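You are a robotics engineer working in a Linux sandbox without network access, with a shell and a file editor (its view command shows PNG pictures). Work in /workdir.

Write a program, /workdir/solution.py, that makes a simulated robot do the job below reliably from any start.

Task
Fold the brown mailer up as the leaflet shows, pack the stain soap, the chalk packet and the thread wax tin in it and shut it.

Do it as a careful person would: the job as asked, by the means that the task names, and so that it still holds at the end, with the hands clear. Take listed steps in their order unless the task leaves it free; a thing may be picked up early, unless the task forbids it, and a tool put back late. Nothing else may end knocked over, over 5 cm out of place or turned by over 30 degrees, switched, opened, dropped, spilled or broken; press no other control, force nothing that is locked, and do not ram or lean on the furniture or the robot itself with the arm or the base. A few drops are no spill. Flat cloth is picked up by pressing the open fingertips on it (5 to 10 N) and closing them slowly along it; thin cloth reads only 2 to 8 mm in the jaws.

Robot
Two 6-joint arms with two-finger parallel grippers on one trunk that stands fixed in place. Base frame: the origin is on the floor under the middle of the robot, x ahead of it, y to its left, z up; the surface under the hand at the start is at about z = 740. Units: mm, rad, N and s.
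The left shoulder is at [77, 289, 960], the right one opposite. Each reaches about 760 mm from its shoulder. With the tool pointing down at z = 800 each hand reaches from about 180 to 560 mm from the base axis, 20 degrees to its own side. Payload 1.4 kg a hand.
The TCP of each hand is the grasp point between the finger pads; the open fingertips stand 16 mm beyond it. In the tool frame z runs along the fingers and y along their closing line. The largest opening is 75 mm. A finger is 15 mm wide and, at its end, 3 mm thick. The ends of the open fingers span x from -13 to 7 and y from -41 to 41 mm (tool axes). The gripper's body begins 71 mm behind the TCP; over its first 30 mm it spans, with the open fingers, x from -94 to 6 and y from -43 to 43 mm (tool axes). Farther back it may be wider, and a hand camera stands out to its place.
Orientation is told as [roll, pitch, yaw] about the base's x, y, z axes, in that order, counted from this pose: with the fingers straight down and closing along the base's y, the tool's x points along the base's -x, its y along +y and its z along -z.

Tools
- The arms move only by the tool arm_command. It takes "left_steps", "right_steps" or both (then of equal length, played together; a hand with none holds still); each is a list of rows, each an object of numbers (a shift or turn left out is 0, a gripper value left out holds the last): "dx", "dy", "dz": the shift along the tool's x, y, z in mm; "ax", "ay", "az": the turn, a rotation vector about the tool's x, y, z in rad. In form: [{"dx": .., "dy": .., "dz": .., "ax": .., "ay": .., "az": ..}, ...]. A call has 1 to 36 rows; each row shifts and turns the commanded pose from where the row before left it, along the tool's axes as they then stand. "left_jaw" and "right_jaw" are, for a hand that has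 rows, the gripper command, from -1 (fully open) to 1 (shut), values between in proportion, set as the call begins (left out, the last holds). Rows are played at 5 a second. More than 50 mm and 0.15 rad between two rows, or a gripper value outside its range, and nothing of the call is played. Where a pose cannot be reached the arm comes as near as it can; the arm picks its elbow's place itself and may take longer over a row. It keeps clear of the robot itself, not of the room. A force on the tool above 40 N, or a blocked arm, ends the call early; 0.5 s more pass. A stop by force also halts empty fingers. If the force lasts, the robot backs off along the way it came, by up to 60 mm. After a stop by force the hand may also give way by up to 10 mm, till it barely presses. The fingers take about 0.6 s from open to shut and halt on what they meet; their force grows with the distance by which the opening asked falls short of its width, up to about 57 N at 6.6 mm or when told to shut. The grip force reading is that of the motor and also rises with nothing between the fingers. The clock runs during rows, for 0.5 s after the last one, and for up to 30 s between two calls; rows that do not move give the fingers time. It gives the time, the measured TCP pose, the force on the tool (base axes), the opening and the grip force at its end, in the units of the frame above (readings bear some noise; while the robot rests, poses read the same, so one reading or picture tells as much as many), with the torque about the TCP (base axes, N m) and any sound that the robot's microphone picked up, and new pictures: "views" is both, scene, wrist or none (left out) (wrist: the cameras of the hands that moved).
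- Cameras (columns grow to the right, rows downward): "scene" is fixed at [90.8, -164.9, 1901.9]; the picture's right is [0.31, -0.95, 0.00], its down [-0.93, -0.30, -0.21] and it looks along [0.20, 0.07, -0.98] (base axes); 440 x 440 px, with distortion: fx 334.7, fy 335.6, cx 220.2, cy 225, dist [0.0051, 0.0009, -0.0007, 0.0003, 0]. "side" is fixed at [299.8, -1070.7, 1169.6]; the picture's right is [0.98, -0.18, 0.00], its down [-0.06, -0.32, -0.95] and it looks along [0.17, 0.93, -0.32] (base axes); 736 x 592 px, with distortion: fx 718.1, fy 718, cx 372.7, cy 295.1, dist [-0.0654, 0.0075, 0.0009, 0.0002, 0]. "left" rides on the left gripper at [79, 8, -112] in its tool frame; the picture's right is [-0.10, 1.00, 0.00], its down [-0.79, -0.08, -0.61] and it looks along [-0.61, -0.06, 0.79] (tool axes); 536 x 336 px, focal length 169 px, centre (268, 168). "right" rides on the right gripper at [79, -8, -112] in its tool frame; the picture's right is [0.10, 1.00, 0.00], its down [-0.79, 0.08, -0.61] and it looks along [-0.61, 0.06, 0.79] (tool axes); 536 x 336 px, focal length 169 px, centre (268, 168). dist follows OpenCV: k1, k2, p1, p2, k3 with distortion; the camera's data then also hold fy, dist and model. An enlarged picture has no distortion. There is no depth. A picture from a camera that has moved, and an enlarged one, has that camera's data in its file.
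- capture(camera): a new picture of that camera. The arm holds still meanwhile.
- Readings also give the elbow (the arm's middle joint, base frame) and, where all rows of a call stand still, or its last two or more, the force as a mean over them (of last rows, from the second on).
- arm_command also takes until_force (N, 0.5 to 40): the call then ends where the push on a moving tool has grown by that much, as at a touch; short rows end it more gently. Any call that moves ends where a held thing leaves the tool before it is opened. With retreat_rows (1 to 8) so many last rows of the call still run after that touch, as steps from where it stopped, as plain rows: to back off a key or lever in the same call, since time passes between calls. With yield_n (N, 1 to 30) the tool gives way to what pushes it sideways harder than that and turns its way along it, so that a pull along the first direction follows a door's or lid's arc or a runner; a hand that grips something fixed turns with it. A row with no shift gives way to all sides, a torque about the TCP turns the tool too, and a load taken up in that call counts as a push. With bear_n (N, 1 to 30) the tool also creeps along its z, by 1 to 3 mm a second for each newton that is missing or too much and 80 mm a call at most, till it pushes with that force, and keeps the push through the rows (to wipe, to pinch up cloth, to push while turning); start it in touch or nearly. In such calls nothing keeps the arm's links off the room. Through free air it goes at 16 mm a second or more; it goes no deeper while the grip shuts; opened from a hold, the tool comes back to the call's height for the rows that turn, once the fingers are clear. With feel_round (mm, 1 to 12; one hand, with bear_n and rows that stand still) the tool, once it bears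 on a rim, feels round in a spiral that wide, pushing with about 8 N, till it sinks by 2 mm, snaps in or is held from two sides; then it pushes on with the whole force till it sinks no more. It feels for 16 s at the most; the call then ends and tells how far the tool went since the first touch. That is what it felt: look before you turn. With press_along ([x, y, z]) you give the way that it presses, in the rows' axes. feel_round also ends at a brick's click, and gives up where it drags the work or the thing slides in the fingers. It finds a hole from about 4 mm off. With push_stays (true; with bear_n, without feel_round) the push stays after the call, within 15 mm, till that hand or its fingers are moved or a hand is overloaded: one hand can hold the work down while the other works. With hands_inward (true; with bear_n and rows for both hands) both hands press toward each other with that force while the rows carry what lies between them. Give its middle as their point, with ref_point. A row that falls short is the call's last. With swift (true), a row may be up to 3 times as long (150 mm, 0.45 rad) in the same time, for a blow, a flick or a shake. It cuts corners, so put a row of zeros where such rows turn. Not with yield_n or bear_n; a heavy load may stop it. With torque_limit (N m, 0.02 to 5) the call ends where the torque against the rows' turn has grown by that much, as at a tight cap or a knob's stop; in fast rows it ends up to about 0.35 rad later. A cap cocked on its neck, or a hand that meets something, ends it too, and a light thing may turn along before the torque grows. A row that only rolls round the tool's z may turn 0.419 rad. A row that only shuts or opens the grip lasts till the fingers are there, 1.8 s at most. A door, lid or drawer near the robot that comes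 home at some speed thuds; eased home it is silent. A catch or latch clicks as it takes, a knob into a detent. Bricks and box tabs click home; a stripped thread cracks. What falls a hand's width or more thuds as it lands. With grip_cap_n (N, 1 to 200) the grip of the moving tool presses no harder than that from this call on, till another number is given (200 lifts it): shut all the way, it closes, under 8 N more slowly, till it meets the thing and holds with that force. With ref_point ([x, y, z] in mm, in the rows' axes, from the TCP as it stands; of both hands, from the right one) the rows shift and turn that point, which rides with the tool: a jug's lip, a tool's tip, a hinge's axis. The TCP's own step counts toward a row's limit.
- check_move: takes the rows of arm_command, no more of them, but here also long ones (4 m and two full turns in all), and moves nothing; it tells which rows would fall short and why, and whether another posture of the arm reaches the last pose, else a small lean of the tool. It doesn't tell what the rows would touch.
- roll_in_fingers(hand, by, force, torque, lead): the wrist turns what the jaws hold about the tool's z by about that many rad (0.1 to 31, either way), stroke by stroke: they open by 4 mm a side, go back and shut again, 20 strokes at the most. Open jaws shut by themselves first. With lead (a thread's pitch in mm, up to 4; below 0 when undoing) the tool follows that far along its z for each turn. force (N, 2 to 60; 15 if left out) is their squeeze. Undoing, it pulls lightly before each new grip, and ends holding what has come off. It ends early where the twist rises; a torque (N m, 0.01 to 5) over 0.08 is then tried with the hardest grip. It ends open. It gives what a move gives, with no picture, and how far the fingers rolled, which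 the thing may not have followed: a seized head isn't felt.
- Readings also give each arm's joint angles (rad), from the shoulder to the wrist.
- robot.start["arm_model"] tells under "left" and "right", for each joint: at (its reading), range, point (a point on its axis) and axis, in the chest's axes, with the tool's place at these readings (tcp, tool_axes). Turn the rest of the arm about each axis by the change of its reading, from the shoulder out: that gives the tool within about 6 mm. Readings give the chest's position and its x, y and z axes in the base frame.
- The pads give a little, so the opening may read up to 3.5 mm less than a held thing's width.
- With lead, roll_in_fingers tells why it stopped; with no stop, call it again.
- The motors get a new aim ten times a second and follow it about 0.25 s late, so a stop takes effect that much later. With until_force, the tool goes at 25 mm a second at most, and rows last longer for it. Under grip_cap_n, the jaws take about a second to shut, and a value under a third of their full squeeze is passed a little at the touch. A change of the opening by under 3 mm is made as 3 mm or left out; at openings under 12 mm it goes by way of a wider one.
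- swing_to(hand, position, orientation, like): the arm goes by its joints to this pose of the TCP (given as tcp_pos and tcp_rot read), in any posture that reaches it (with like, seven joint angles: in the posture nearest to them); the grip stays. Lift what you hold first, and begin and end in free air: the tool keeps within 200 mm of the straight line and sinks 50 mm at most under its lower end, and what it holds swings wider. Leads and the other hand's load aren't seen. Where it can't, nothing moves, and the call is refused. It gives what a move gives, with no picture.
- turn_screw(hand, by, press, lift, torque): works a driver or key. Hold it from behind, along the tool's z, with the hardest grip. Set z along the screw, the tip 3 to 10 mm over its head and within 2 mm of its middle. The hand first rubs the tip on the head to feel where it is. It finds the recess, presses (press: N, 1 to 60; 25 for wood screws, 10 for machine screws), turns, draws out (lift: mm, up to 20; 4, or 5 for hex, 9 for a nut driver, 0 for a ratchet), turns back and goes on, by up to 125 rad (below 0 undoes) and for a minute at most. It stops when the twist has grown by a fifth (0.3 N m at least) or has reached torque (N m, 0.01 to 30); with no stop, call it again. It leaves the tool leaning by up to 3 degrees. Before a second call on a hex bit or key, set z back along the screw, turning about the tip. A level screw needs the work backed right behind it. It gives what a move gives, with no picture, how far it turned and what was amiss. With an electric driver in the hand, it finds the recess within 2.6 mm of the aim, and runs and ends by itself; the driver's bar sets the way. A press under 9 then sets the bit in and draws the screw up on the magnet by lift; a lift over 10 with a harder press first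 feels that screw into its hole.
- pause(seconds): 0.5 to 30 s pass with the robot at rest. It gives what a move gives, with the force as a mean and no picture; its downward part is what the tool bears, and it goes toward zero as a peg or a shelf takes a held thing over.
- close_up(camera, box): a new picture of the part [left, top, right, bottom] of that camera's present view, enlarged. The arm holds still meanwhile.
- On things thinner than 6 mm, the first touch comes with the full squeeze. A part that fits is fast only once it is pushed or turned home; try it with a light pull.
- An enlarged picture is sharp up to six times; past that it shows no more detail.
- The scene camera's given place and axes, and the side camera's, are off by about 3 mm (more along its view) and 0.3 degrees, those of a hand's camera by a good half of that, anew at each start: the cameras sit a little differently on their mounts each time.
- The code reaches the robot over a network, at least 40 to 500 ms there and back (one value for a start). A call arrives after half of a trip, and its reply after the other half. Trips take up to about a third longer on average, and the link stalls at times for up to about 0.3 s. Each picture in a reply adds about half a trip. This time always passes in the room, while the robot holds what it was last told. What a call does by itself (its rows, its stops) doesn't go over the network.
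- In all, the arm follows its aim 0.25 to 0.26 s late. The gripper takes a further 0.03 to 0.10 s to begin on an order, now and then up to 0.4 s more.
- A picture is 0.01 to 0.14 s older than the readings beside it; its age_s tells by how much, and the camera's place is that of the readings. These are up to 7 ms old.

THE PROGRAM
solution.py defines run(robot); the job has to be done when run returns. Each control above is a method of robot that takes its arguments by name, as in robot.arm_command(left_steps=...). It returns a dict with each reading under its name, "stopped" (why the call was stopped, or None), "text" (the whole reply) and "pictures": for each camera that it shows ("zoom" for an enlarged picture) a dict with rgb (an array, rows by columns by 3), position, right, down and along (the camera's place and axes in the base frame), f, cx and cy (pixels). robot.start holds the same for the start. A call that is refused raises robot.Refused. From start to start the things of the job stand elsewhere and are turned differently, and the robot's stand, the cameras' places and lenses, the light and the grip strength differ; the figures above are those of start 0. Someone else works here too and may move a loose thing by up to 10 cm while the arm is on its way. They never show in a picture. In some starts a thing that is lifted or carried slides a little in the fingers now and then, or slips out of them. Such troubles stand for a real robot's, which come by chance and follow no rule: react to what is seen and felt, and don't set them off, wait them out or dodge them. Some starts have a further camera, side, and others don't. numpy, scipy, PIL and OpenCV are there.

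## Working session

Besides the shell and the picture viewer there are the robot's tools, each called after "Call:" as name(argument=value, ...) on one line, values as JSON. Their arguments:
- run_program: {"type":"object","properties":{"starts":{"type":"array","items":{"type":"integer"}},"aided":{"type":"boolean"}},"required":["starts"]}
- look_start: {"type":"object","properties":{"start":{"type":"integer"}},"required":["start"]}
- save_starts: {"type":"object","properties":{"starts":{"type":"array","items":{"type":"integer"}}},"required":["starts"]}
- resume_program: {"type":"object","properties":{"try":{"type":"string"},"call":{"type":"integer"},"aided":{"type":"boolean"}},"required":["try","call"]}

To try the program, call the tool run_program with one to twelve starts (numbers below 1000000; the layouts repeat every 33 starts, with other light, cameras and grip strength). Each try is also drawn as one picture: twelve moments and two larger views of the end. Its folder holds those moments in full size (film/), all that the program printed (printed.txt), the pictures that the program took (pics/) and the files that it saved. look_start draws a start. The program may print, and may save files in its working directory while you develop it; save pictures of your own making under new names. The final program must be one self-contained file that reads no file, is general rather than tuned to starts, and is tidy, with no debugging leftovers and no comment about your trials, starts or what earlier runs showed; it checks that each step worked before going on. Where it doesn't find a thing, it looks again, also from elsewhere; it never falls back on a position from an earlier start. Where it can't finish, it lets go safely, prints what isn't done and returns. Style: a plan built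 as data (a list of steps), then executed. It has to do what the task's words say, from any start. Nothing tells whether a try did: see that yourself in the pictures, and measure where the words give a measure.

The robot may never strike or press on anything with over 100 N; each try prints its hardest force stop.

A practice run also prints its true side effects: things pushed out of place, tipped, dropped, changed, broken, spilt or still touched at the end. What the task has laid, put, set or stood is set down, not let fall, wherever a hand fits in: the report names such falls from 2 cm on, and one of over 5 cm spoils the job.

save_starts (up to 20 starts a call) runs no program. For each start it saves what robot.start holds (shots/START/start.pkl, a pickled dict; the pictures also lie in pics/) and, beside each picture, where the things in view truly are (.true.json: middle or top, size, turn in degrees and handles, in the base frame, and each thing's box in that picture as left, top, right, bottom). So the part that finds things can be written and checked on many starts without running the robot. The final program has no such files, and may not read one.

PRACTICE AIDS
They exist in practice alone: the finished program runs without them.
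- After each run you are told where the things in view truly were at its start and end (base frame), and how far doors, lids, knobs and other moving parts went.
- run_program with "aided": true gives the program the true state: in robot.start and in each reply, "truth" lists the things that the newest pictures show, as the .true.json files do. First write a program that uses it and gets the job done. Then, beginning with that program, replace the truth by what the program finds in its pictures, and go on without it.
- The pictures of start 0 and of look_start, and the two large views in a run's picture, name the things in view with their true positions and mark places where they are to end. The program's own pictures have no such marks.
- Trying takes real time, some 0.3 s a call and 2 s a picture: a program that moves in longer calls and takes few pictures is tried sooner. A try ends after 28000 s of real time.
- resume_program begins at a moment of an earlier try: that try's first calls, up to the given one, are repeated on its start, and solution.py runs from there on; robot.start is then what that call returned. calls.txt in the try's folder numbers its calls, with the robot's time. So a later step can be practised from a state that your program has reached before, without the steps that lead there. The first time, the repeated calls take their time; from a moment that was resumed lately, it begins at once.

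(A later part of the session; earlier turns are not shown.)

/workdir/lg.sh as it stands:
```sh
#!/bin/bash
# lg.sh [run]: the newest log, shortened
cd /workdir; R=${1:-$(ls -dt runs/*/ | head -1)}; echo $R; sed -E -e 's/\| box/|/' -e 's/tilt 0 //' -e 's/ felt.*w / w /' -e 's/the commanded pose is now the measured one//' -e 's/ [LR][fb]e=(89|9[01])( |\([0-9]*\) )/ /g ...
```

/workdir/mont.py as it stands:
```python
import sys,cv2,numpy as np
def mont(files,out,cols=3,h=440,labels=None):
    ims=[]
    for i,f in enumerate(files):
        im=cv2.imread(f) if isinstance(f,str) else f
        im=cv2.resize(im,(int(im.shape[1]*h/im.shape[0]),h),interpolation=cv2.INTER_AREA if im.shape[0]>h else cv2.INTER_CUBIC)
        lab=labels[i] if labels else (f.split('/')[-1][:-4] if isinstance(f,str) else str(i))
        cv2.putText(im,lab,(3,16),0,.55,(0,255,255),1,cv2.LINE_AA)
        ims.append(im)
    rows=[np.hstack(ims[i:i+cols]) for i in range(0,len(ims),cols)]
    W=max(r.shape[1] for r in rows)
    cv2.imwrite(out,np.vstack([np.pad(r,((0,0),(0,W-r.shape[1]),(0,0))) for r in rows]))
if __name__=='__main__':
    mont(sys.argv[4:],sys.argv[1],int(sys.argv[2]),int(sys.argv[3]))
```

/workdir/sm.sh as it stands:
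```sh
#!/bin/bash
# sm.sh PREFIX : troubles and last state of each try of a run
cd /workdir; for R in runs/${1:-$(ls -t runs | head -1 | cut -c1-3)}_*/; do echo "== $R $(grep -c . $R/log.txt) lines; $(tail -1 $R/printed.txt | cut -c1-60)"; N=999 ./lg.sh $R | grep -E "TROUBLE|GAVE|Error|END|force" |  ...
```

```bash
cd /workdir; ./sm.sh
```

```text
== runs/100_start1/ 153 lines; Trouble at 'bend the lid out of the way': the back stands at
[59] TROUBLE in clear_table : the right hand has come to the end of its reach @ ['clear_table:1344', 'set_aside:1327', 'pick:1257', 'follow:835', 'move:829', 'drive:799',
[74] TROUBLE in clear_table : the right hand has come to the end of its reach @ ['clear_table:1344', 'set_aside:1327', 'pick:1257', 'follow:835', 'move:829', 'drive:799',
[89] TROUBLE in clear_table : the right hand has come to the end of its reach @ ['clear_table:1344', 'set_aside:1327', 'pick:1257', 'follow:835', 'move:829', 'drive:799',
[104] TROUBLE in clear_table : the right hand has come to the end of its reach @ ['clear_table:1344', 'set_aside:1327', 'pick:1257', 'follow:835', 'move:829', 'drive:799'
[119] TROUBLE in clear_table : the right hand has come to the end of its reach @ ['clear_table:1344', 'set_aside:1327', 'pick:1257', 'follow:835', 'move:829', 'drive:799'
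   note 171 ['stopped in row 6 (right hand): the force on the tool passed its limit at 40 N (the readings are from after the stop); ']
[171] TROUBLE in slide_blank : an arm was stopped in row 6 (right hand): the force on the tool passed its limit at 40 N (the readings are from after the stop) @ ['slide_b
[180] TROUBLE in slide_blank : the left hand has come to the end of its reach @ ['slide_blank:1182', 'slide_stroke:1171', 'move:829', 'drive:799', 'play:1992', 'play:785'
[279] TROUBLE in fold_front : the front stands at 62 degrees @ []
[296] TROUBLE in fold_front : the front stands at 62 degrees @ []
[313] TROUBLE in fold_front : the front stands at 62 degrees @ []
[330] TROUBLE in fold_front : the front stands at 63 degrees @ []
[347] TROUBLE in fold_front : the front stands at 62 degrees @ []
[491] TROUBLE in fold_ears_l : the left front ear stands at 59 degrees @ []
[537] TROUBLE in open_lid : the back stands at 73 degrees @ []
[574] TROUBLE in open_lid : the back stands at 74 degrees @ []
[596] TROUBLE in open_lid : the back stands at 74 degrees @ []
[617] TROUBLE in open_lid : the back stands at 76 degrees @ []
[653] TROUBLE in open_lid : the back stands at 73 degrees @ []
[675] TROUBLE in open_lid : the back stands at 70 degrees @ []
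GAVE UP at open_lid
[677] trouble: front=66 back=72 Lfe=80 Rfe=80 Lbe=83 | 400 3 -84 err 1.6 -0.3 0.5
== runs/100_start10/ 46 lines; Trouble at 'slide the blank within reach': the right hand ha
[71] TROUBLE in slide_blank : the right hand has come to the end of its reach @ ['slide_blank:1182', 'slide_stroke:1170', 'move:829', 'drive:799', 'play:1992', 'play:785'
[79] TROUBLE in slide_blank : the right hand has come to the end of its reach @ ['slide_blank:1182', 'slide_stroke:1170', 'move:829', 'drive:799', 'play:1992', 'play:785'
[87] TROUBLE in slide_blank : the right hand has come to the end of its reach @ ['slide_blank:1182', 'slide_stroke:1170', 'move:829', 'drive:799', 'play:1992', 'play:785'
[95] TROUBLE in slide_blank : the right hand has come to the end of its reach @ ['slide_blank:1182', 'slide_stroke:1170', 'move:829', 'drive:799', 'play:1992', 'play:785'
[103] TROUBLE in slide_blank : the right hand has come to the end of its reach @ ['slide_blank:1182', 'slide_stroke:1170', 'move:829', 'drive:799', 'play:1992', 'play:785
[111] TROUBLE in slide_blank : the right hand has come to the end of its reach @ ['slide_blank:1182', 'slide_stroke:1170', 'move:829', 'drive:799', 'play:1992', 'play:785
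GAVE UP at slide_blank
[113] trouble:  | 356 -152 -81 err 1.6 -4.1 0.2
== runs/100_start12/ 56 lines; Trouble at 'slide the blank within reach': an arm was stoppe
[49] TROUBLE in clear_table : the stain soap is not between the fingers @ ['clear_table:1344', 'set_aside:1331', 'carry:1274', 'check_held:1268']
   note 92 ['stopped in row 5 (right hand): the force on the tool passed its limit at 40 N (the readings are from after the stop); ']
[92] TROUBLE in slide_blank : an arm was stopped in row 5 (right hand): the force on the tool passed its limit at 40 N (the readings are from after the stop) @ ['slide_bl
   note 101 ['stopped in row 6 (right hand): the force on the tool passed its limit at 40 N (the readings are from after the stop); ']
[101] TROUBLE in slide_blank : an arm was stopped in row 6 (right hand): the force on the tool passed its limit at 40 N (the readings are from after the stop) @ ['slide_b
   note 110 ['stopped in row 6 (right hand): the force on the tool passed its limit at 40 N (the readings are from after the stop); ']
[110] TROUBLE in slide_blank : an arm was stopped in row 6 (right hand): the force on the tool passed its limit at 40 N (the readings are from after the stop) @ ['slide_b
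   note 119 ['stopped in row 7 (right hand): the force on the tool passed its limit at 40 N (the readings are from after the stop); ']
[119] TROUBLE in slide_blank : an arm was stopped in row 7 (right hand): the force on the tool passed its limit at 40 N (the readings are from after the stop) @ ['slide_b
   note 128 ['stopped in row 6 (right hand): the force on the tool passed its limit at 40 N (the readings are from after the stop); ']
[128] TROUBLE in slide_blank : an arm was stopped in row 6 (right hand): the force on the tool passed its limit at 40 N (the readings are from after the stop) @ ['slide_b
   note 137 ['stopped in row 6 (right hand): the force on the tool passed its limit at 40 N (the readings are from after the stop); ']
[137] TROUBLE in slide_blank : an arm was stopped in row 6 (right hand): the force on the tool passed its limit at 40 N (the readings are from after the stop) @ ['slide_b
GAVE UP at slide_blank
[139] trouble:  | 365 -49 -60 err -10.8 -8.6 -4.6
== runs/100_start4/ 43 lines; 
END calls 624
[624] shut_lid_r: front=90 back=92 Lwing=91 Rwing=90 | 384 1 -86 err 2.3 -0.9 -0.3
== runs/100_start6/ 62 lines; Trouble at 'bend the lid out of the way': the back stands at
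[255] TROUBLE in fold_ears_l : the left front ear stands at 63 degrees @ []
[300] TROUBLE in open_lid : the back stands at 72 degrees @ []
[322] TROUBLE in open_lid : the back stands at 74 degrees @ []
[344] TROUBLE in open_lid : the back stands at 72 degrees @ []
[366] TROUBLE in open_lid : the back stands at 75 degrees @ []
[402] TROUBLE in open_lid : the back stands at 71 degrees @ []
[424] TROUBLE in open_lid : the back stands at 72 degrees @ []
GAVE UP at open_lid
[426] trouble: front=70 back=72 Lfe=82 Rfe=63 Lbe=84 | 408 1 -85 err -2.8 -1.1 0.2
== runs/100_start8/ 74 lines; Trouble at 'bend the lid out of the way': the back stands at
[241] TROUBLE in fold_ears_r : the right front ear stands at 63 degrees @ []
[337] TROUBLE in open_lid : the back stands at 73 degrees @ []
[359] TROUBLE in open_lid : the back stands at 70 degrees @ []
[381] TROUBLE in open_lid : the back stands at 74 degrees @ []
[416] TROUBLE in open_lid : the back stands at 76 degrees @ []
END calls 751
[751] shut_lid_r: front=88 back=92 Lwing=90 Rwing=90(94) | 396 -14 -88 err -0.7 6.2 0.3
```

```bash
cd /workdir; N=400 W=260 ./lg.sh runs/100_start12 | sed -n '/slide_blank/,$p' | grep -v "TROUBLE\|note" | head -24; N=400 W=260 ./lg.sh runs/100_start10 | sed -n '/^\[6[0-9]\]/,$p' | head -8; N=400 W=260 ./lg.sh runs/100_start1 | grep -E -A3 "note (59|180|179)" | cut -c1-230; python3 mont.py v/a.png 3 420 $(ls runs/100_start12/*trouble* | sed -n 3,6p) $(ls runs/100_start10/*trouble* | sed -n 1,2p)
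```

```text
     l tip [-141.1   88.3    5.7] miss [0. 0. 0.] read [ 2.7  2.  -1.2] w 0.0
     r tip [56.5 -3.1  5.4] miss [0. 0. 0.] read [ 0.8 -0.9  1.2] w 0.0
[94] trouble:  | 317 -109 -85 err -10.0 -7.3 -2.7
[98] slide_blank:  | 317 -109 -85 err -4.1 0.6 0.4
     l tip [-138.6   72.4    5.6] miss [0. 0. 0.] read [ 4.   3.6 -1.6] w 0.0
     r tip [59.3 -9.4  4.8] miss [0. 0. 0.] read [ 0.2 -0.2 -0.5] w 0.0
[103] trouble:  | 325 -100 -82 err -12.1 -8.4 -2.6
[107] slide_blank:  | 325 -100 -82 err -4.1 0.6 0.4
     l tip [-143.7   91.6    6.1] miss [0. 0. 0.] read [ 4.   2.5 -1.3] w 0.0
     r tip [37.  -3.5  5.9] miss [0. 0. 0.] read [ 0.3 -1.8  2. ] w 0.0
[112] trouble:  | 335 -86 -77 err -14.1 -13.4 -4.6
[116] slide_blank:  | 334 -87 -77 err -4.1 0.4 0.2
     l tip [-150.4   89.1    5. ] miss [0. 0. 0.] read [ 3.6  2.5 -1.6] w 0.0
     r tip [ 42.2 -27.5   5.1] miss [0. 0. 0.] read [ 1.  -1.7  0.4] w 0.0
[121] trouble:  | 347 -70 -70 err -17.1 -16.6 -6.8
[125] slide_blank:  | 347 -70 -70 err -4.1 0.5 -0.0
     l tip [-137.4  169.6    4.2] miss [0. 0. 0.] read [ 0.6  0.3 -3. ] w 0.0
     r tip [42.7  6.4  5.8] miss [0. 0. 0.] read [ 0.1 -1.7 -1.2] w 0.0
[130] trouble:  | 358 -58 -65 err -15.1 -11.5 -5.0
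[134] slide_blank:  | 358 -58 -65 err -3.8 0.4 0.4
     l tip [-118.4  169.9    7.1] miss [0. 0. 0.] read [ 3.7  3.1 -1.3] w 0.0
     r tip [ 42.8 -20.5   5.5] miss [0. 0. 0.] read [ 0.6 -3.3  0.5] w 9.0
[139] trouble:  | 365 -49 -60 err -10.8 -8.6 -4.6
GAVE UP at slide_blank
[69] clear_table:  | 356 -152 -81 err 1.6 -4.2 0.2
   note 71 ["right hand out of reach, approached as far as the arm can: row 9 (row 9: the arm would meet the robot's body; short by 5.0 mm and 0.017 rad)"]
[71] TROUBLE in slide_blank : <run_path>.Failed: the right hand has come to the end of its reach @ ['slide_blank:1182', 'slide_stroke:1170', 'move:829', 'drive:799', 'play:1992', 'play:785']
     l tip [-127.1   79.1    2.9] miss [0.8 2.3 1.9] read [  3.3   2.1 -14. ] w 0.0
     r tip [ 49.  -60.6   5.7] miss [0.7 1.2 1. ] read [ -0.5   0.7 -17.2] w 0.0
[73] trouble:  | 356 -152 -81 err 1.6 -4.2 0.2
[77] slide_blank:  | 356 -152 -81 err 1.6 -4.2 0.2
   note 79 ["right hand out of reach, approached as far as the arm can: row 9 (row 9: the arm would meet the robot's body; short by 8.0 mm and 0.017 rad)"]
   note 59 ["right hand out of reach, approached as far as the arm can: row 1 (row 1: the arm would meet the robot's body; short by 9.0 mm and 0.0 rad)"]
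[59] TROUBLE in clear_table : <run_path>.Failed: the right hand has come to the end of its reach @ ['clear_table:1344', 'set_aside:1327', 'pick:1257', 'follow:835', 'move:829', 'drive:799', 'play:1992', 'play:785']
     l tip [ 186.8 -295.   303.5] miss [-0.1  0.6  3.5] read [-0.5 -0.4  2.5] w 74.5
     r tip [ 21.1 396.1  16.1] miss [-0.5 -0.5  0.5] read [-0.1  0.8 -2.9] w 74.9
--
   note 180 ["left hand out of reach, approached as far as the arm can: row 15 (row 15: the arm would meet the robot's body; short by 8.0 mm and 0.017 rad)"]
[180] TROUBLE in slide_blank : <run_path>.Failed: the left hand has come to the end of its reach @ ['slide_blank:1182', 'slide_stroke:1171', 'move:829', 'drive:799', 'play:1992', 'play:785']
     l tip [  69.7 -157.4    4.9] miss [-4.6  0.3  1.8] read [ 5.5  0.6 -8.6] w 0.0
     r tip [-4.9 73.5  4.1] miss [3.3 1.5 1. ] read [ -8.2  -9.  -17.4] w 0.0
```

View /workdir/v/a.png

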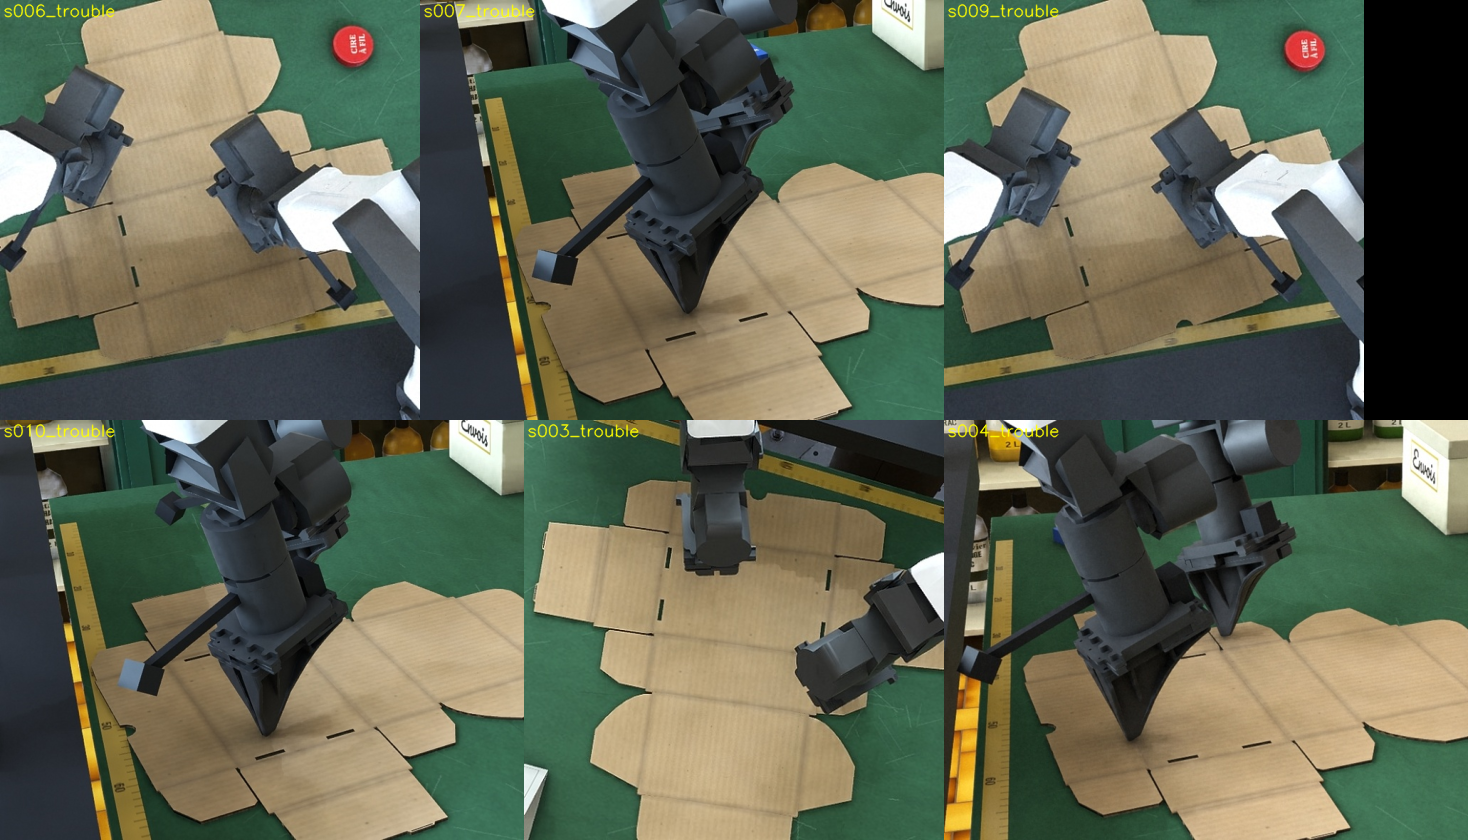

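```bash
cd /workdir && ls && wc -l src/* && cat src/10_base.py src/20_mailer.py
```

```text
build.py
dry.py
drys.sh
exp
last.sh
lg.sh
mont.py
old
pics
runs
shots
sm.sh
solution.py
src
start0
tools
v
  106 src/10_base.py
   83 src/20_mailer.py
   21 src/25_items.py
  189 src/30_vision.py
   84 src/32_shape.py
   64 src/35_find.py
  311 src/40_arm.py
  326 src/50_job.py
  197 src/60_items.py
  402 src/70_fold.py
   27 src/80_plan.py
   34 src/90_run.py
 1844 total
"""Folds a roll-end mailer from its flat blank, packs three things in it and shuts it.

Units are mm, N and degrees; joint angles and rotation vectors are in rad.
"""
import re
from collections import namedtuple
from itertools import product

import cv2
import numpy as np
from scipy.optimize import least_squares

TABLE = 740.0
HANDS = ("left", "right")
CAMERAS = ("scene", *HANDS)
X, Y, Z = np.eye(3)


class Failed(Exception):
    """A step could not be done."""


# ---------------------------------------------------------------- geometry

def vec(*v):
    return np.array(v, float)


def unit(v):
    return np.asarray(v, float) / np.linalg.norm(v)


def rot(v):
    """Rotation matrix of a rotation vector."""
    return cv2.Rodrigues(np.asarray(v, float))[0]


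def rotvec(m):
    v = vec(m[2, 1] - m[1, 2], m[0, 2] - m[2, 0], m[1, 0] - m[0, 1]) / 2
    s, c = np.linalg.norm(v), (np.trace(m) - 1) / 2
    if c < -0.99:
        return cv2.Rodrigues(m)[0].ravel()
    return v if s < 1e-9 else v / s * np.arctan2(s, c)


def turn(axis, degrees):
    return rot(np.asarray(axis, float) * np.radians(degrees))


def wrap(degrees):
    return (degrees + 180) % 360 - 180


class Pose:
    """A rigid placement: position p and rotation r."""

    def __init__(self, p=(0, 0, 0), r=np.eye(3)):
        self.p, self.r = np.array(p, float), np.array(r, float)

    def __mul__(self, other):
        return Pose(self.p + self.r @ other.p, self.r @ other.r)

    def __call__(self, points):
        return np.asarray(points, float) @ self.r.T + self.p

    def inverse(self):
        return Pose(-self.r.T @ self.p, self.r.T)

    def shifted(self, by):
        return Pose(self.p + by, self.r)

    def nudged(self, twist):
        return Pose(self.p + twist[:3], rot(twist[3:]) @ self.r)

    def twist_to(self, other):
        return np.r_[other.p - self.p, rotvec(other.r @ self.r.T)]

    @property
    def yaw(self):
        return azimuth(self.r[:, 0])


def hinge(point, axis, degrees):
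    r = turn(axis, degrees)
    return Pose(point - r @ point, r)


def on_table(x, y, yaw):
    return Pose((x, y, TABLE), turn(Z, yaw))


def close_to(a, b, distance, degrees):
    return np.linalg.norm(a.p - b.p) < distance and abs(wrap(a.yaw - b.yaw)) < degrees


def azimuth(v):
    return np.degrees(np.arctan2(v[1], v[0]))


def spaced(first, last, step):
    """Evenly spaced values from first to last, at most a step apart."""
    return np.linspace(first, last, max(1, int(np.ceil(abs(last - first) / step))) + 1)


def cuboid(low, high):
    return np.array(list(product(*zip(low, high))), float)


# ---------------------------------------------------------------- the mailer
# Its frame lies on the table under the middle of the floor panel: x runs to
# the right side wall, y to the back wall. Outlines are those of the flat blank.

CARD = 3.0


def _mirrored(outline):
    return [(-x, y) for x, y in outline[::-1]]


def _panels():
    """name -> (parent, point on the crease, axis of folding up, outline)"""
    front = [(0, -119.6), (5.5, -121), (9.7, -125.3), (11, -130.5), (100.2, -130.5), (100.2, -61.5)]
    tuck = [(87.4, 250), (87.4, 291.5), (85.8, 299.6), (80.6, 307), (73.8, 311.4), (65.7, 313)]
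    ear = [(100.2, 64.9), (153.5, 64.9), (157.4, 68.7), (157.4, 112.7), (132, 126.5), (100.2, 128.3)]
    panels = {
        "floor": (None, (0, 61.5), -X, [(103.3, -61.5), (103.3, 61.5), (-103.3, 61.5), (-103.3, -61.5)]),
        "front": ("floor", (0, -61.5), -X, front + _mirrored(front[1:])),
        "back": ("floor", (0, 61.5), X, [(100.2, 61.5), (100.2, 130.6), (-100.2, 130.6), (-100.2, 61.5)]),
        "lid": ("back", (0, 130.6), X, [(92.6, 130.6), (92.6, 250), (-92.6, 250), (-92.6, 130.6)]),
        "tuck": ("lid", (0, 250), X, tuck + _mirrored(tuck)),
    }
    sided = {
        "front ear": ("front", 100, [(x, -y) for x, y in ear[::-1]]),
        "back ear": ("back", 100, ear),
        "wing": ("lid", 92.3, [(92.6, 133.7), (101, 134.8), (111, 138.3), (121, 145), (133, 157),
                               (143, 169.4), (151.9, 183.8), (151.9, 222.4), (92.6, 243.8)]),
        "outer": ("floor", 103.3, [(103.3, -62.8), (172.4, -62.8), (172.4, 62.8), (103.3, 62.8)]),
        "top": ("{} outer", 172.4, [(172.4, -59), (179.2, -58.8), (179.2, 58.8), (172.4, 59)]),
        "inner": ("{} top", 179.2, [(179.2, -58.8), (246, -55.7), (246, -44.3), (249, -42), (249, -22.5),
                                    (246, -20.2), (246, 20.2), (249, 22.5), (249, 42), (246, 44.3),
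                                    (246, 55.7), (179.2, 58.8)]),
    }
    for side, sign in (("left", -1), ("right", 1)):
        for name, (parent, x, outline) in sided.items():
            panels[f"{side} {name}"] = (parent.format(side), (sign * x, 0), -sign * Y,
                                        outline if sign > 0 else _mirrored(outline))
    return panels


PANELS = _panels()


def panel_poses(base, angles):
    """Where each panel's part of the flat blank lies with the creases at these angles. The floor's angle tips it up."""
    poses = {}
    for name, (parent, point, axis, _) in PANELS.items():
        poses[name] = poses.get(parent, base) * hinge(vec(*point, CARD / 2), axis, angles.get(name, 0))
    return poses


def rim_samples(outline, spacing):
    """Points along a counter-clockwise outline, with their outward normals."""
    points, normals = [], []
    for a, b in zip(outline, outline[1:] + outline[:1]):
        a, b = vec(*a, 0), vec(*b, 0)
        length = np.linalg.norm(b - a)
        if length > 6:
            n = max(1, int(length / spacing))
            along = (b - a) / length
            points += [a + along * (1.5 + (length - 3) * (i + 0.5) / n) for i in range(n)]
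            normals += [np.cross(along, Z)] * n
    return np.array(points).reshape(-1, 3), np.array(normals).reshape(-1, 3)


def _blank_rim():
    polygons = [np.array(p[3], np.float32) for p in PANELS.values()]
    samples = [rim_samples(p[3], 4) for p in PANELS.values()]
    points, normals = (np.concatenate(s) for s in zip(*samples))
    free = [all(cv2.pointPolygonTest(g, tuple(p[:2]), False) < 0 for g in polygons)
            for p in points + 5 * normals]
    return points[free] + CARD * Z, normals[free]


BLANK_RIM = _blank_rim()


def apart(a, b):
    """How far the blank's rim shifts at most between two poses."""
    return np.abs(a(BLANK_RIM[0]) - b(BLANK_RIM[0])).max()
```

```bash
cd /workdir && cat src/40_arm.py
```

```text
# ---------------------------------------------------------------- the arms

TIP = Pose((0, 0, 16))
DOWN = np.diag([-1.0, 1.0, -1.0])
JOINTS = [0, 1, 3, 4, 5, 6]


class Arm:
    """One arm's kinematics, its calibration and what it was last told.

    Poses are those of the point between the fingertips.
    """

    PLAY = np.radians([0.23, 0.07, 0.03, 0.05, 0.09, 0.07])
    SAG = np.radians([0, 0.04, 0.05, 0.6, 1.05, 0])
    STIFFNESS = vec(80, 80, 80, 10, 10, 10)
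    BIAS = np.radians([0, -0.4, -0.1, -0.2, 0, 0])
    # joint zeros, base shift, base tilt, camera shift, camera turn, extra sag
    SPREAD = np.r_[0.02, 0.02, 0.02, 0.04, 0.04, 0.04, 12, 8, 5, 0.01, 0.025, [1.7] * 3, [0.004] * 3, 0.001, 0.005]

    def __init__(self, name, start):
        self.name = name
        model = start["arm_model"][name]
        self.zero = np.array(model["at"])[JOINTS]
        self.low, self.high = np.array(model["range"])[JOINTS].T
        chest = Pose(start["chest position"], np.array(start["chest axes"]).T)
        self.points = chest(np.array(model["point"])[JOINTS])
        self.axes = np.array([unit(chest.r @ a) for a in np.array(model["axis"])[JOINTS]])
        u, _, v = np.linalg.svd(np.array(model["tool_axes"]).T)
        self.home = chest * Pose(model["tcp"], u @ v) * TIP
        self.errors = np.zeros(len(self.SPREAD))
        self.sightings = []
        self.read(start)
        self.mount = self.nominal(self.q).inverse() * View(start["pictures"][name]).pose
        self.stand()

    def stand(self):
        """Take the arm as it stands for what it is told."""
        self.aim, self.sent = self.q.copy(), self.q.copy()
        self.way, self.trim, self.push = np.zeros((3, 6))
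        self.goal = self.pose()

    def read(self, reply):
        self.q = np.array(reply[self.name + "_joint angles"])[JOINTS]
        self.width = reply[self.name + "_grip_width"]
        self.force = np.array(reply[self.name + "_wrist_force"])

    def chain(self, q):
        """The tip's pose, and the joints' points and axes."""
        p, r, points, axes = np.zeros(3), np.eye(3), [], []
        for point, axis, angle in zip(self.points, self.axes, q - self.zero):
            o, a = p + r @ point, r @ axis
            step = rot(a * angle)
            p, r = o + step @ (p - o), step @ r
            points.append(o)
            axes.append(a)
        return Pose(p, r) * self.home, np.array(points), np.array(axes)

    def nominal(self, q):
        return self.chain(q)[0]

    def weight(self, q):
        """The torque of the arm's own weight on each joint."""
        tip, points, axes = self.chain(q)
        masses = np.array([(points[1] + points[2]) / 2, (points[2] + points[3]) / 2, points[4], tip((-40, 0, -126))])
        carried = np.array([[0, 0, 0, 0], [1.2, 1, 0.7, 0.8], [0, 1, 0.7, 0.8], [0, 0, 0.7, 0.8],
                            [0, 0, 0, 0.8], [0, 0, 0, 0.8]])
        levers = carried @ masses - carried.sum(1)[:, None] * points
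        return -0.00981 * (levers[:, 1] * axes[:, 0] - levers[:, 0] * axes[:, 1])

    def true(self, q, play=0, errors=None, weight=None):
        """Where the tip really is at these readings."""
        e = self.errors if errors is None else errors
        weight = self.weight(q) if weight is None else weight
        sag = (self.SAG + vec(0, e[17], 0, e[18], 0, 0)) * weight
        tip = self.nominal(q + e[:6] + sag - self.PLAY * play)
        tilt = rot(vec(e[9], e[10], 0))
        return Pose(self.points[0] + e[6:9] + tilt @ (tip.p - self.points[0]), tilt @ tip.r)

    def play(self):
        return np.clip((self.sent - self.q) / vec(0.004, 0.01, 0.01, 0.01, 0.01, 0.01), -1, 1)

    def strain(self):
        """The torque that each joint surely puts on the world, beyond its friction."""
        lag, drag = self.sent - self.q - self.BIAS, self.drag(self.q)
        return self.STIFFNESS * (lag - np.clip(lag, -drag, drag))

    def pose(self):
        return self.true(self.q, self.play(), weight=self.weight(self.q) - self.strain())

    def torques(self, q, push):
        return self.jacobian(q).T @ push / 1000

    def bearable(self, q, push):
        """As much of a push as leaves no joint so far behind its command that the arm counts as blocked."""
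        return push / max(1, (np.abs(self.torques(q, push)) / self.STIFFNESS + self.drag(q)).max() / 0.155)

    def lens(self, errors=None):
        e = self.errors if errors is None else errors
        return self.mount.nudged(e[11:17])

    def jacobian(self, q):
        tip, points, axes = self.chain(q)
        return np.vstack([np.cross(axes, tip.p - points).T, axes.T])

    def solve(self, pose, q, push=np.zeros(6), free=np.ones(6)):
        """The readings near q that bring the tip nearest to a pose by the free joints, and the pose that they give."""
        weights = np.repeat((1, 30), 3)
        for _ in range(25):
            tip = self.true(q, weight=self.weight(q) - self.torques(q, push))
            step = np.linalg.lstsq(weights[:, None] * self.jacobian(q) * free, weights * tip.twist_to(pose), rcond=None)[0]
            if np.abs(step).max() < 1e-4:
                break
            q = q + step * min(1, 0.4 / np.abs(step).max())
        return q, tip

    def reach(self, pose, q, push=np.zeros(6)):
        """As `solve`, within the joints' ranges; for their sake the hand may be turned a little off the pose."""
        low, high, free = np.maximum(self.low + 0.09, (-9, -9, 0.35, -9, -9, -9)), self.high - 0.09, np.ones(6)
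        for _ in range(3):
            q, tip = self.solve(pose, q, push, free)
            inside = (low <= q + 1e-6) & (q - 1e-6 <= high)
            if inside.all() and np.linalg.norm(tip.twist_to(pose) / np.repeat((3, 0.2), 3)) < 1:
                return q, tip
            q, free = np.clip(q, low, high), free * inside
        raise Failed(f"the {self.name} hand cannot reach {pose.p.round()}")

    def slack(self, pose):
        """How many degrees the joints stay off their limits at this pose; below zero where the hand cannot go."""
        q, tip = self.solve(pose, self.zero)
        x, _, z = pose([(87, 0, -136), (-44, 0, -100), (-44, 0, -212)]).T
        if np.linalg.norm(tip.p - pose.p) > 0.5 or (np.hypot(np.maximum(x - 135, 0), np.maximum(np.abs(z - 900) - 25, 0)) < (50, 75, 65)).any():
            return -1
        return np.degrees(min((q - self.low).min(), (self.high - q).min(), q[2] - 0.25))

    def drag(self, q):
        """By how much each joint trails its command for friction."""
        return np.radians([0.25, np.clip(0.175 * self.weight(q)[1] - 0.3, 0.5, 2), 0.9, 0.8, 0.85, 0.85])

    def command(self):
        """The joint command that brings the arm to rest at its aim."""
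        spring = self.torques(self.aim, self.push) / self.STIFFNESS
        return np.clip(self.aim + self.drag(self.aim) * self.way + self.trim + self.BIAS + spring, self.low + 0.04, self.high - 0.04)

    def learn(self, lens, information):
        """Refit the calibration with one more measured pose of the hand's camera."""
        spread = 0.3 * np.linalg.inv(information) + np.diag(np.repeat((0.5, 0.0015), 3) ** 2)
        self.sightings.append((self.q, self.play(), self.weight(self.q), lens,
                               np.linalg.cholesky(np.linalg.inv(spread)).T))

        def misses(scaled):
            e = scaled * self.SPREAD
            return np.concatenate([scaled] + [w @ (self.true(q, play, e, weight) * self.lens(e)).twist_to(seen)
                                              for q, play, weight, seen, w in self.sightings])

        fit = least_squares(misses, self.errors / self.SPREAD, loss="soft_l1", f_scale=2, max_nfev=12)
        self.errors = fit.x * self.SPREAD
        self.goal = self.true(self.aim)


def between(start, waypoints, step, angle):
    """Poses from start through the waypoints, at most step mm and angle rad apart."""
    poses = []
    for goal in waypoints:
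        twist = start.twist_to(goal)
        n = max(1, int(np.ceil(max(np.linalg.norm(twist[:3]) / step, np.linalg.norm(twist[3:]) / angle) - 1e-6)))
        poses += [start.nudged(twist * (i + 1) / n) for i in range(n)]
        start = goal
    return poses


class Waypoint(namedtuple("Waypoint", "pose wrench")):
    """A pose of the fingertips, and the force and torque (N mm) that they are to put on the world there."""

    def __new__(cls, pose, force=(0, 0, 0), torque=(0, 0, 0)):
        return super().__new__(cls, pose, np.r_[force, torque].astype(float))

    def shifted(self, by):
        return Waypoint(self.pose.shifted(by))


class Body:
    """Moves the two arms and takes pictures."""

    def __init__(self, robot):
        self.robot = robot
        self.arms = {h: Arm(h, robot.start) for h in HANDS}
        self.lenses = {camera: View(robot.start["pictures"][camera]) for camera in CAMERAS}
        self.overhead = self.lenses["scene"].pose
        self.clicks = 0

    def call(self, control, **arguments):
        reply = getattr(self.robot, control)(**arguments)
        self.clicks += str(reply.get("heard")).count("click")
        return reply

    def play(self, commands, jaws=None, rest=0, **options):
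        """Send joint commands, one list for each hand that moves, as rows."""
        n = max(len(c) for c in commands.values()) + rest
        commands = {h: c + c[-1:] * (n - len(c)) for h, c in commands.items()}
        tracks = {h: [self.arms[h].nominal(q) * TIP.inverse() for q in [self.arms[h].sent] + c] for h, c in commands.items()}
        rows, sources, passed = {h: [] for h in commands}, [], {h: [self.arms[h].sent] for h in commands}
        for i in range(n):
            parts = max(len(between(t[i], [t[i + 1]], 48, 0.145)) for t in tracks.values())
            sources += [i] * parts
            for h, t in tracks.items():
                poses = [t[i].nudged(t[i].twist_to(t[i + 1]) * k / parts) for k in range(parts + 1)]
                passed[h] += list(np.linspace(passed[h][-1], commands[h][i], parts + 1)[1:])
                for a, b in zip(poses, poses[1:]):
                    step = a.inverse() * b
                    rows[h].append(dict(zip(("dx", "dy", "dz", "ax", "ay", "az"),
                                            np.r_[step.p, rotvec(step.r)].tolist())))
        grips = {h + "_jaw": float(np.clip(1 - opening / 37.5, -1, 1)) for h, opening in (jaws or {}).items()}
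        for i in range(0, len(sources), 36):
            reply = self.call("arm_command", **{h + "_steps": r[i:i + 36] for h, r in rows.items()}, **grips, **options)
            for arm in self.arms.values():
                arm.read(reply)
            let_go = re.search(r"row (\d+).*held thing left", reply["stopped"] or "")
            short = re.search(r"(left|right) hand out of reach.*?row (\d+).*?short by ([\d.]+)", reply["text"])
            if let_go:
                told, done = {h: [arm.sent] for h, arm in self.arms.items()}, sources[min(i + int(let_go[1]), len(sources)) - 1]
                for arm in self.arms.values():
                    arm.sent = arm.q.copy()
                return self.play({**told, **{h: c[done:] for h, c in commands.items()}}, jaws, 1, **options)
            if reply["stopped"]:
                for arm in self.arms.values():
                    arm.stand()
                raise Failed(f"an arm was {reply['stopped'].split(';')[0]}")
            if short:
                row = i + int(short[2])
                for h in commands:
                    length = np.linalg.norm([rows[h][row - 1][axis] for axis in ("dx", "dy", "dz")])
                    missing = min(1, float(short[3]) / (length + 0.1)) * (h == short[1])
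                    self.arms[h].stand()
                    self.arms[h].sent = passed[h][row] + missing * (passed[h][row - 1] - passed[h][row])
                raise Failed(f"the {short[1]} hand has come to the end of its reach")
        for h, c in commands.items():
            self.arms[h].sent = c[-1]

    def drive(self, plans, **options):
        """Play each hand's list of (joint angles, pose, wrench)."""
        commands = {h: [] for h in plans}
        for h, plan in plans.items():
            arm = self.arms[h]
            for q, arm.goal, arm.push in plan:
                arm.way = np.clip(arm.way + (q - arm.aim) / 0.004, -1, 1)
                arm.trim = arm.trim * np.exp(-np.abs(q - arm.aim).max() / 0.9)
                arm.aim = q
                commands[h].append(arm.command())
        self.play(commands, **options)

    def travel(self, ways, **options):
        """Take each hand by its joints through poses in free air."""
        plans = {}
        for h, waypoints in ways.items():
            arm, plans[h] = self.arms[h], []
            q = arm.aim
            for goal, _ in waypoints:
                end, goal = arm.reach(goal, arm.zero)
                n = int(np.abs(end - q).max() / 0.1) + 1
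                plans[h] += [(q + (end - q) * t, goal, np.zeros(6)) for t in np.arange(1, n + 1) / n]
                q = end
        self.drive(plans, **options)

    def move(self, ways, step=25, **options):
        """Take each hand straight from waypoint to waypoint."""
        plans = {}
        for h, waypoints in ways.items():
            arm, plans[h] = self.arms[h], []
            q, pose, push = arm.aim, arm.goal, arm.push
            for goal, force in waypoints:
                twist = pose.twist_to(goal)
                n = int(np.ceil(max(np.linalg.norm(twist[:3]) / step, np.linalg.norm(twist[3:]) / 0.1,
                                    np.linalg.norm((force - push)[:3]) / 3, 1e-3)))
                for t in np.arange(1, n + 1) / n:
                    wrench = arm.bearable(q, push + (force - push) * t)
                    q, tip = arm.reach(pose.nudged(twist * t), q, wrench)
                    plans[h].append((q, tip, wrench))
                pose, push = goal, force
        self.drive(plans, **options)

    def follow(self, hand, waypoints, step=10, gain=0.7, most=3, **options):
        """Take a hand through its waypoints, making up at each for what it missed, with at most so many newtons."""
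        arm = self.arms[hand]
        for waypoint in waypoints:
            self.move({hand: [waypoint]}, step, **options)
            lag = np.linalg.solve(arm.jacobian(arm.q), arm.pose().twist_to(arm.goal))
            limit = most * vec(0.5, 0.5, 0.4, 0.25, 0.2, 0.06) / arm.STIFFNESS + arm.drag(arm.aim)
            arm.trim = np.clip(arm.trim + gain * lag, -limit, limit)

    def grip(self, hand, opening, rest=3, **options):
        self.play({hand: [self.arms[hand].sent]}, {hand: opening}, rest, **options)

    def camera(self, name):
        return self.overhead if name == "scene" else self.arms[name].pose() * self.arms[name].lens()

    def view(self, camera, points=None):
        """A new picture: the whole of it, or an enlarged part that holds these points."""
        if points is None:
            reply, name = self.call("capture", camera=camera), camera
        else:
            whole = self.lenses[camera]
            uv, size = whole.project(points, self.camera(camera)), vec(*whole.rgb.shape[1::-1])
            low, high = np.clip(uv.min(0), 0, size), np.clip(uv.max(0), 0, size)
            half = np.maximum((high - low) / 2, size / 12)
            middle = np.clip((low + high) / 2, half, size - half)
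            box = np.r_[middle - half, middle + half].astype(int).tolist()
            reply, name = self.call("close_up", camera=camera, box=box), "zoom"
        return View(reply["pictures"][name], self.camera(camera))
```

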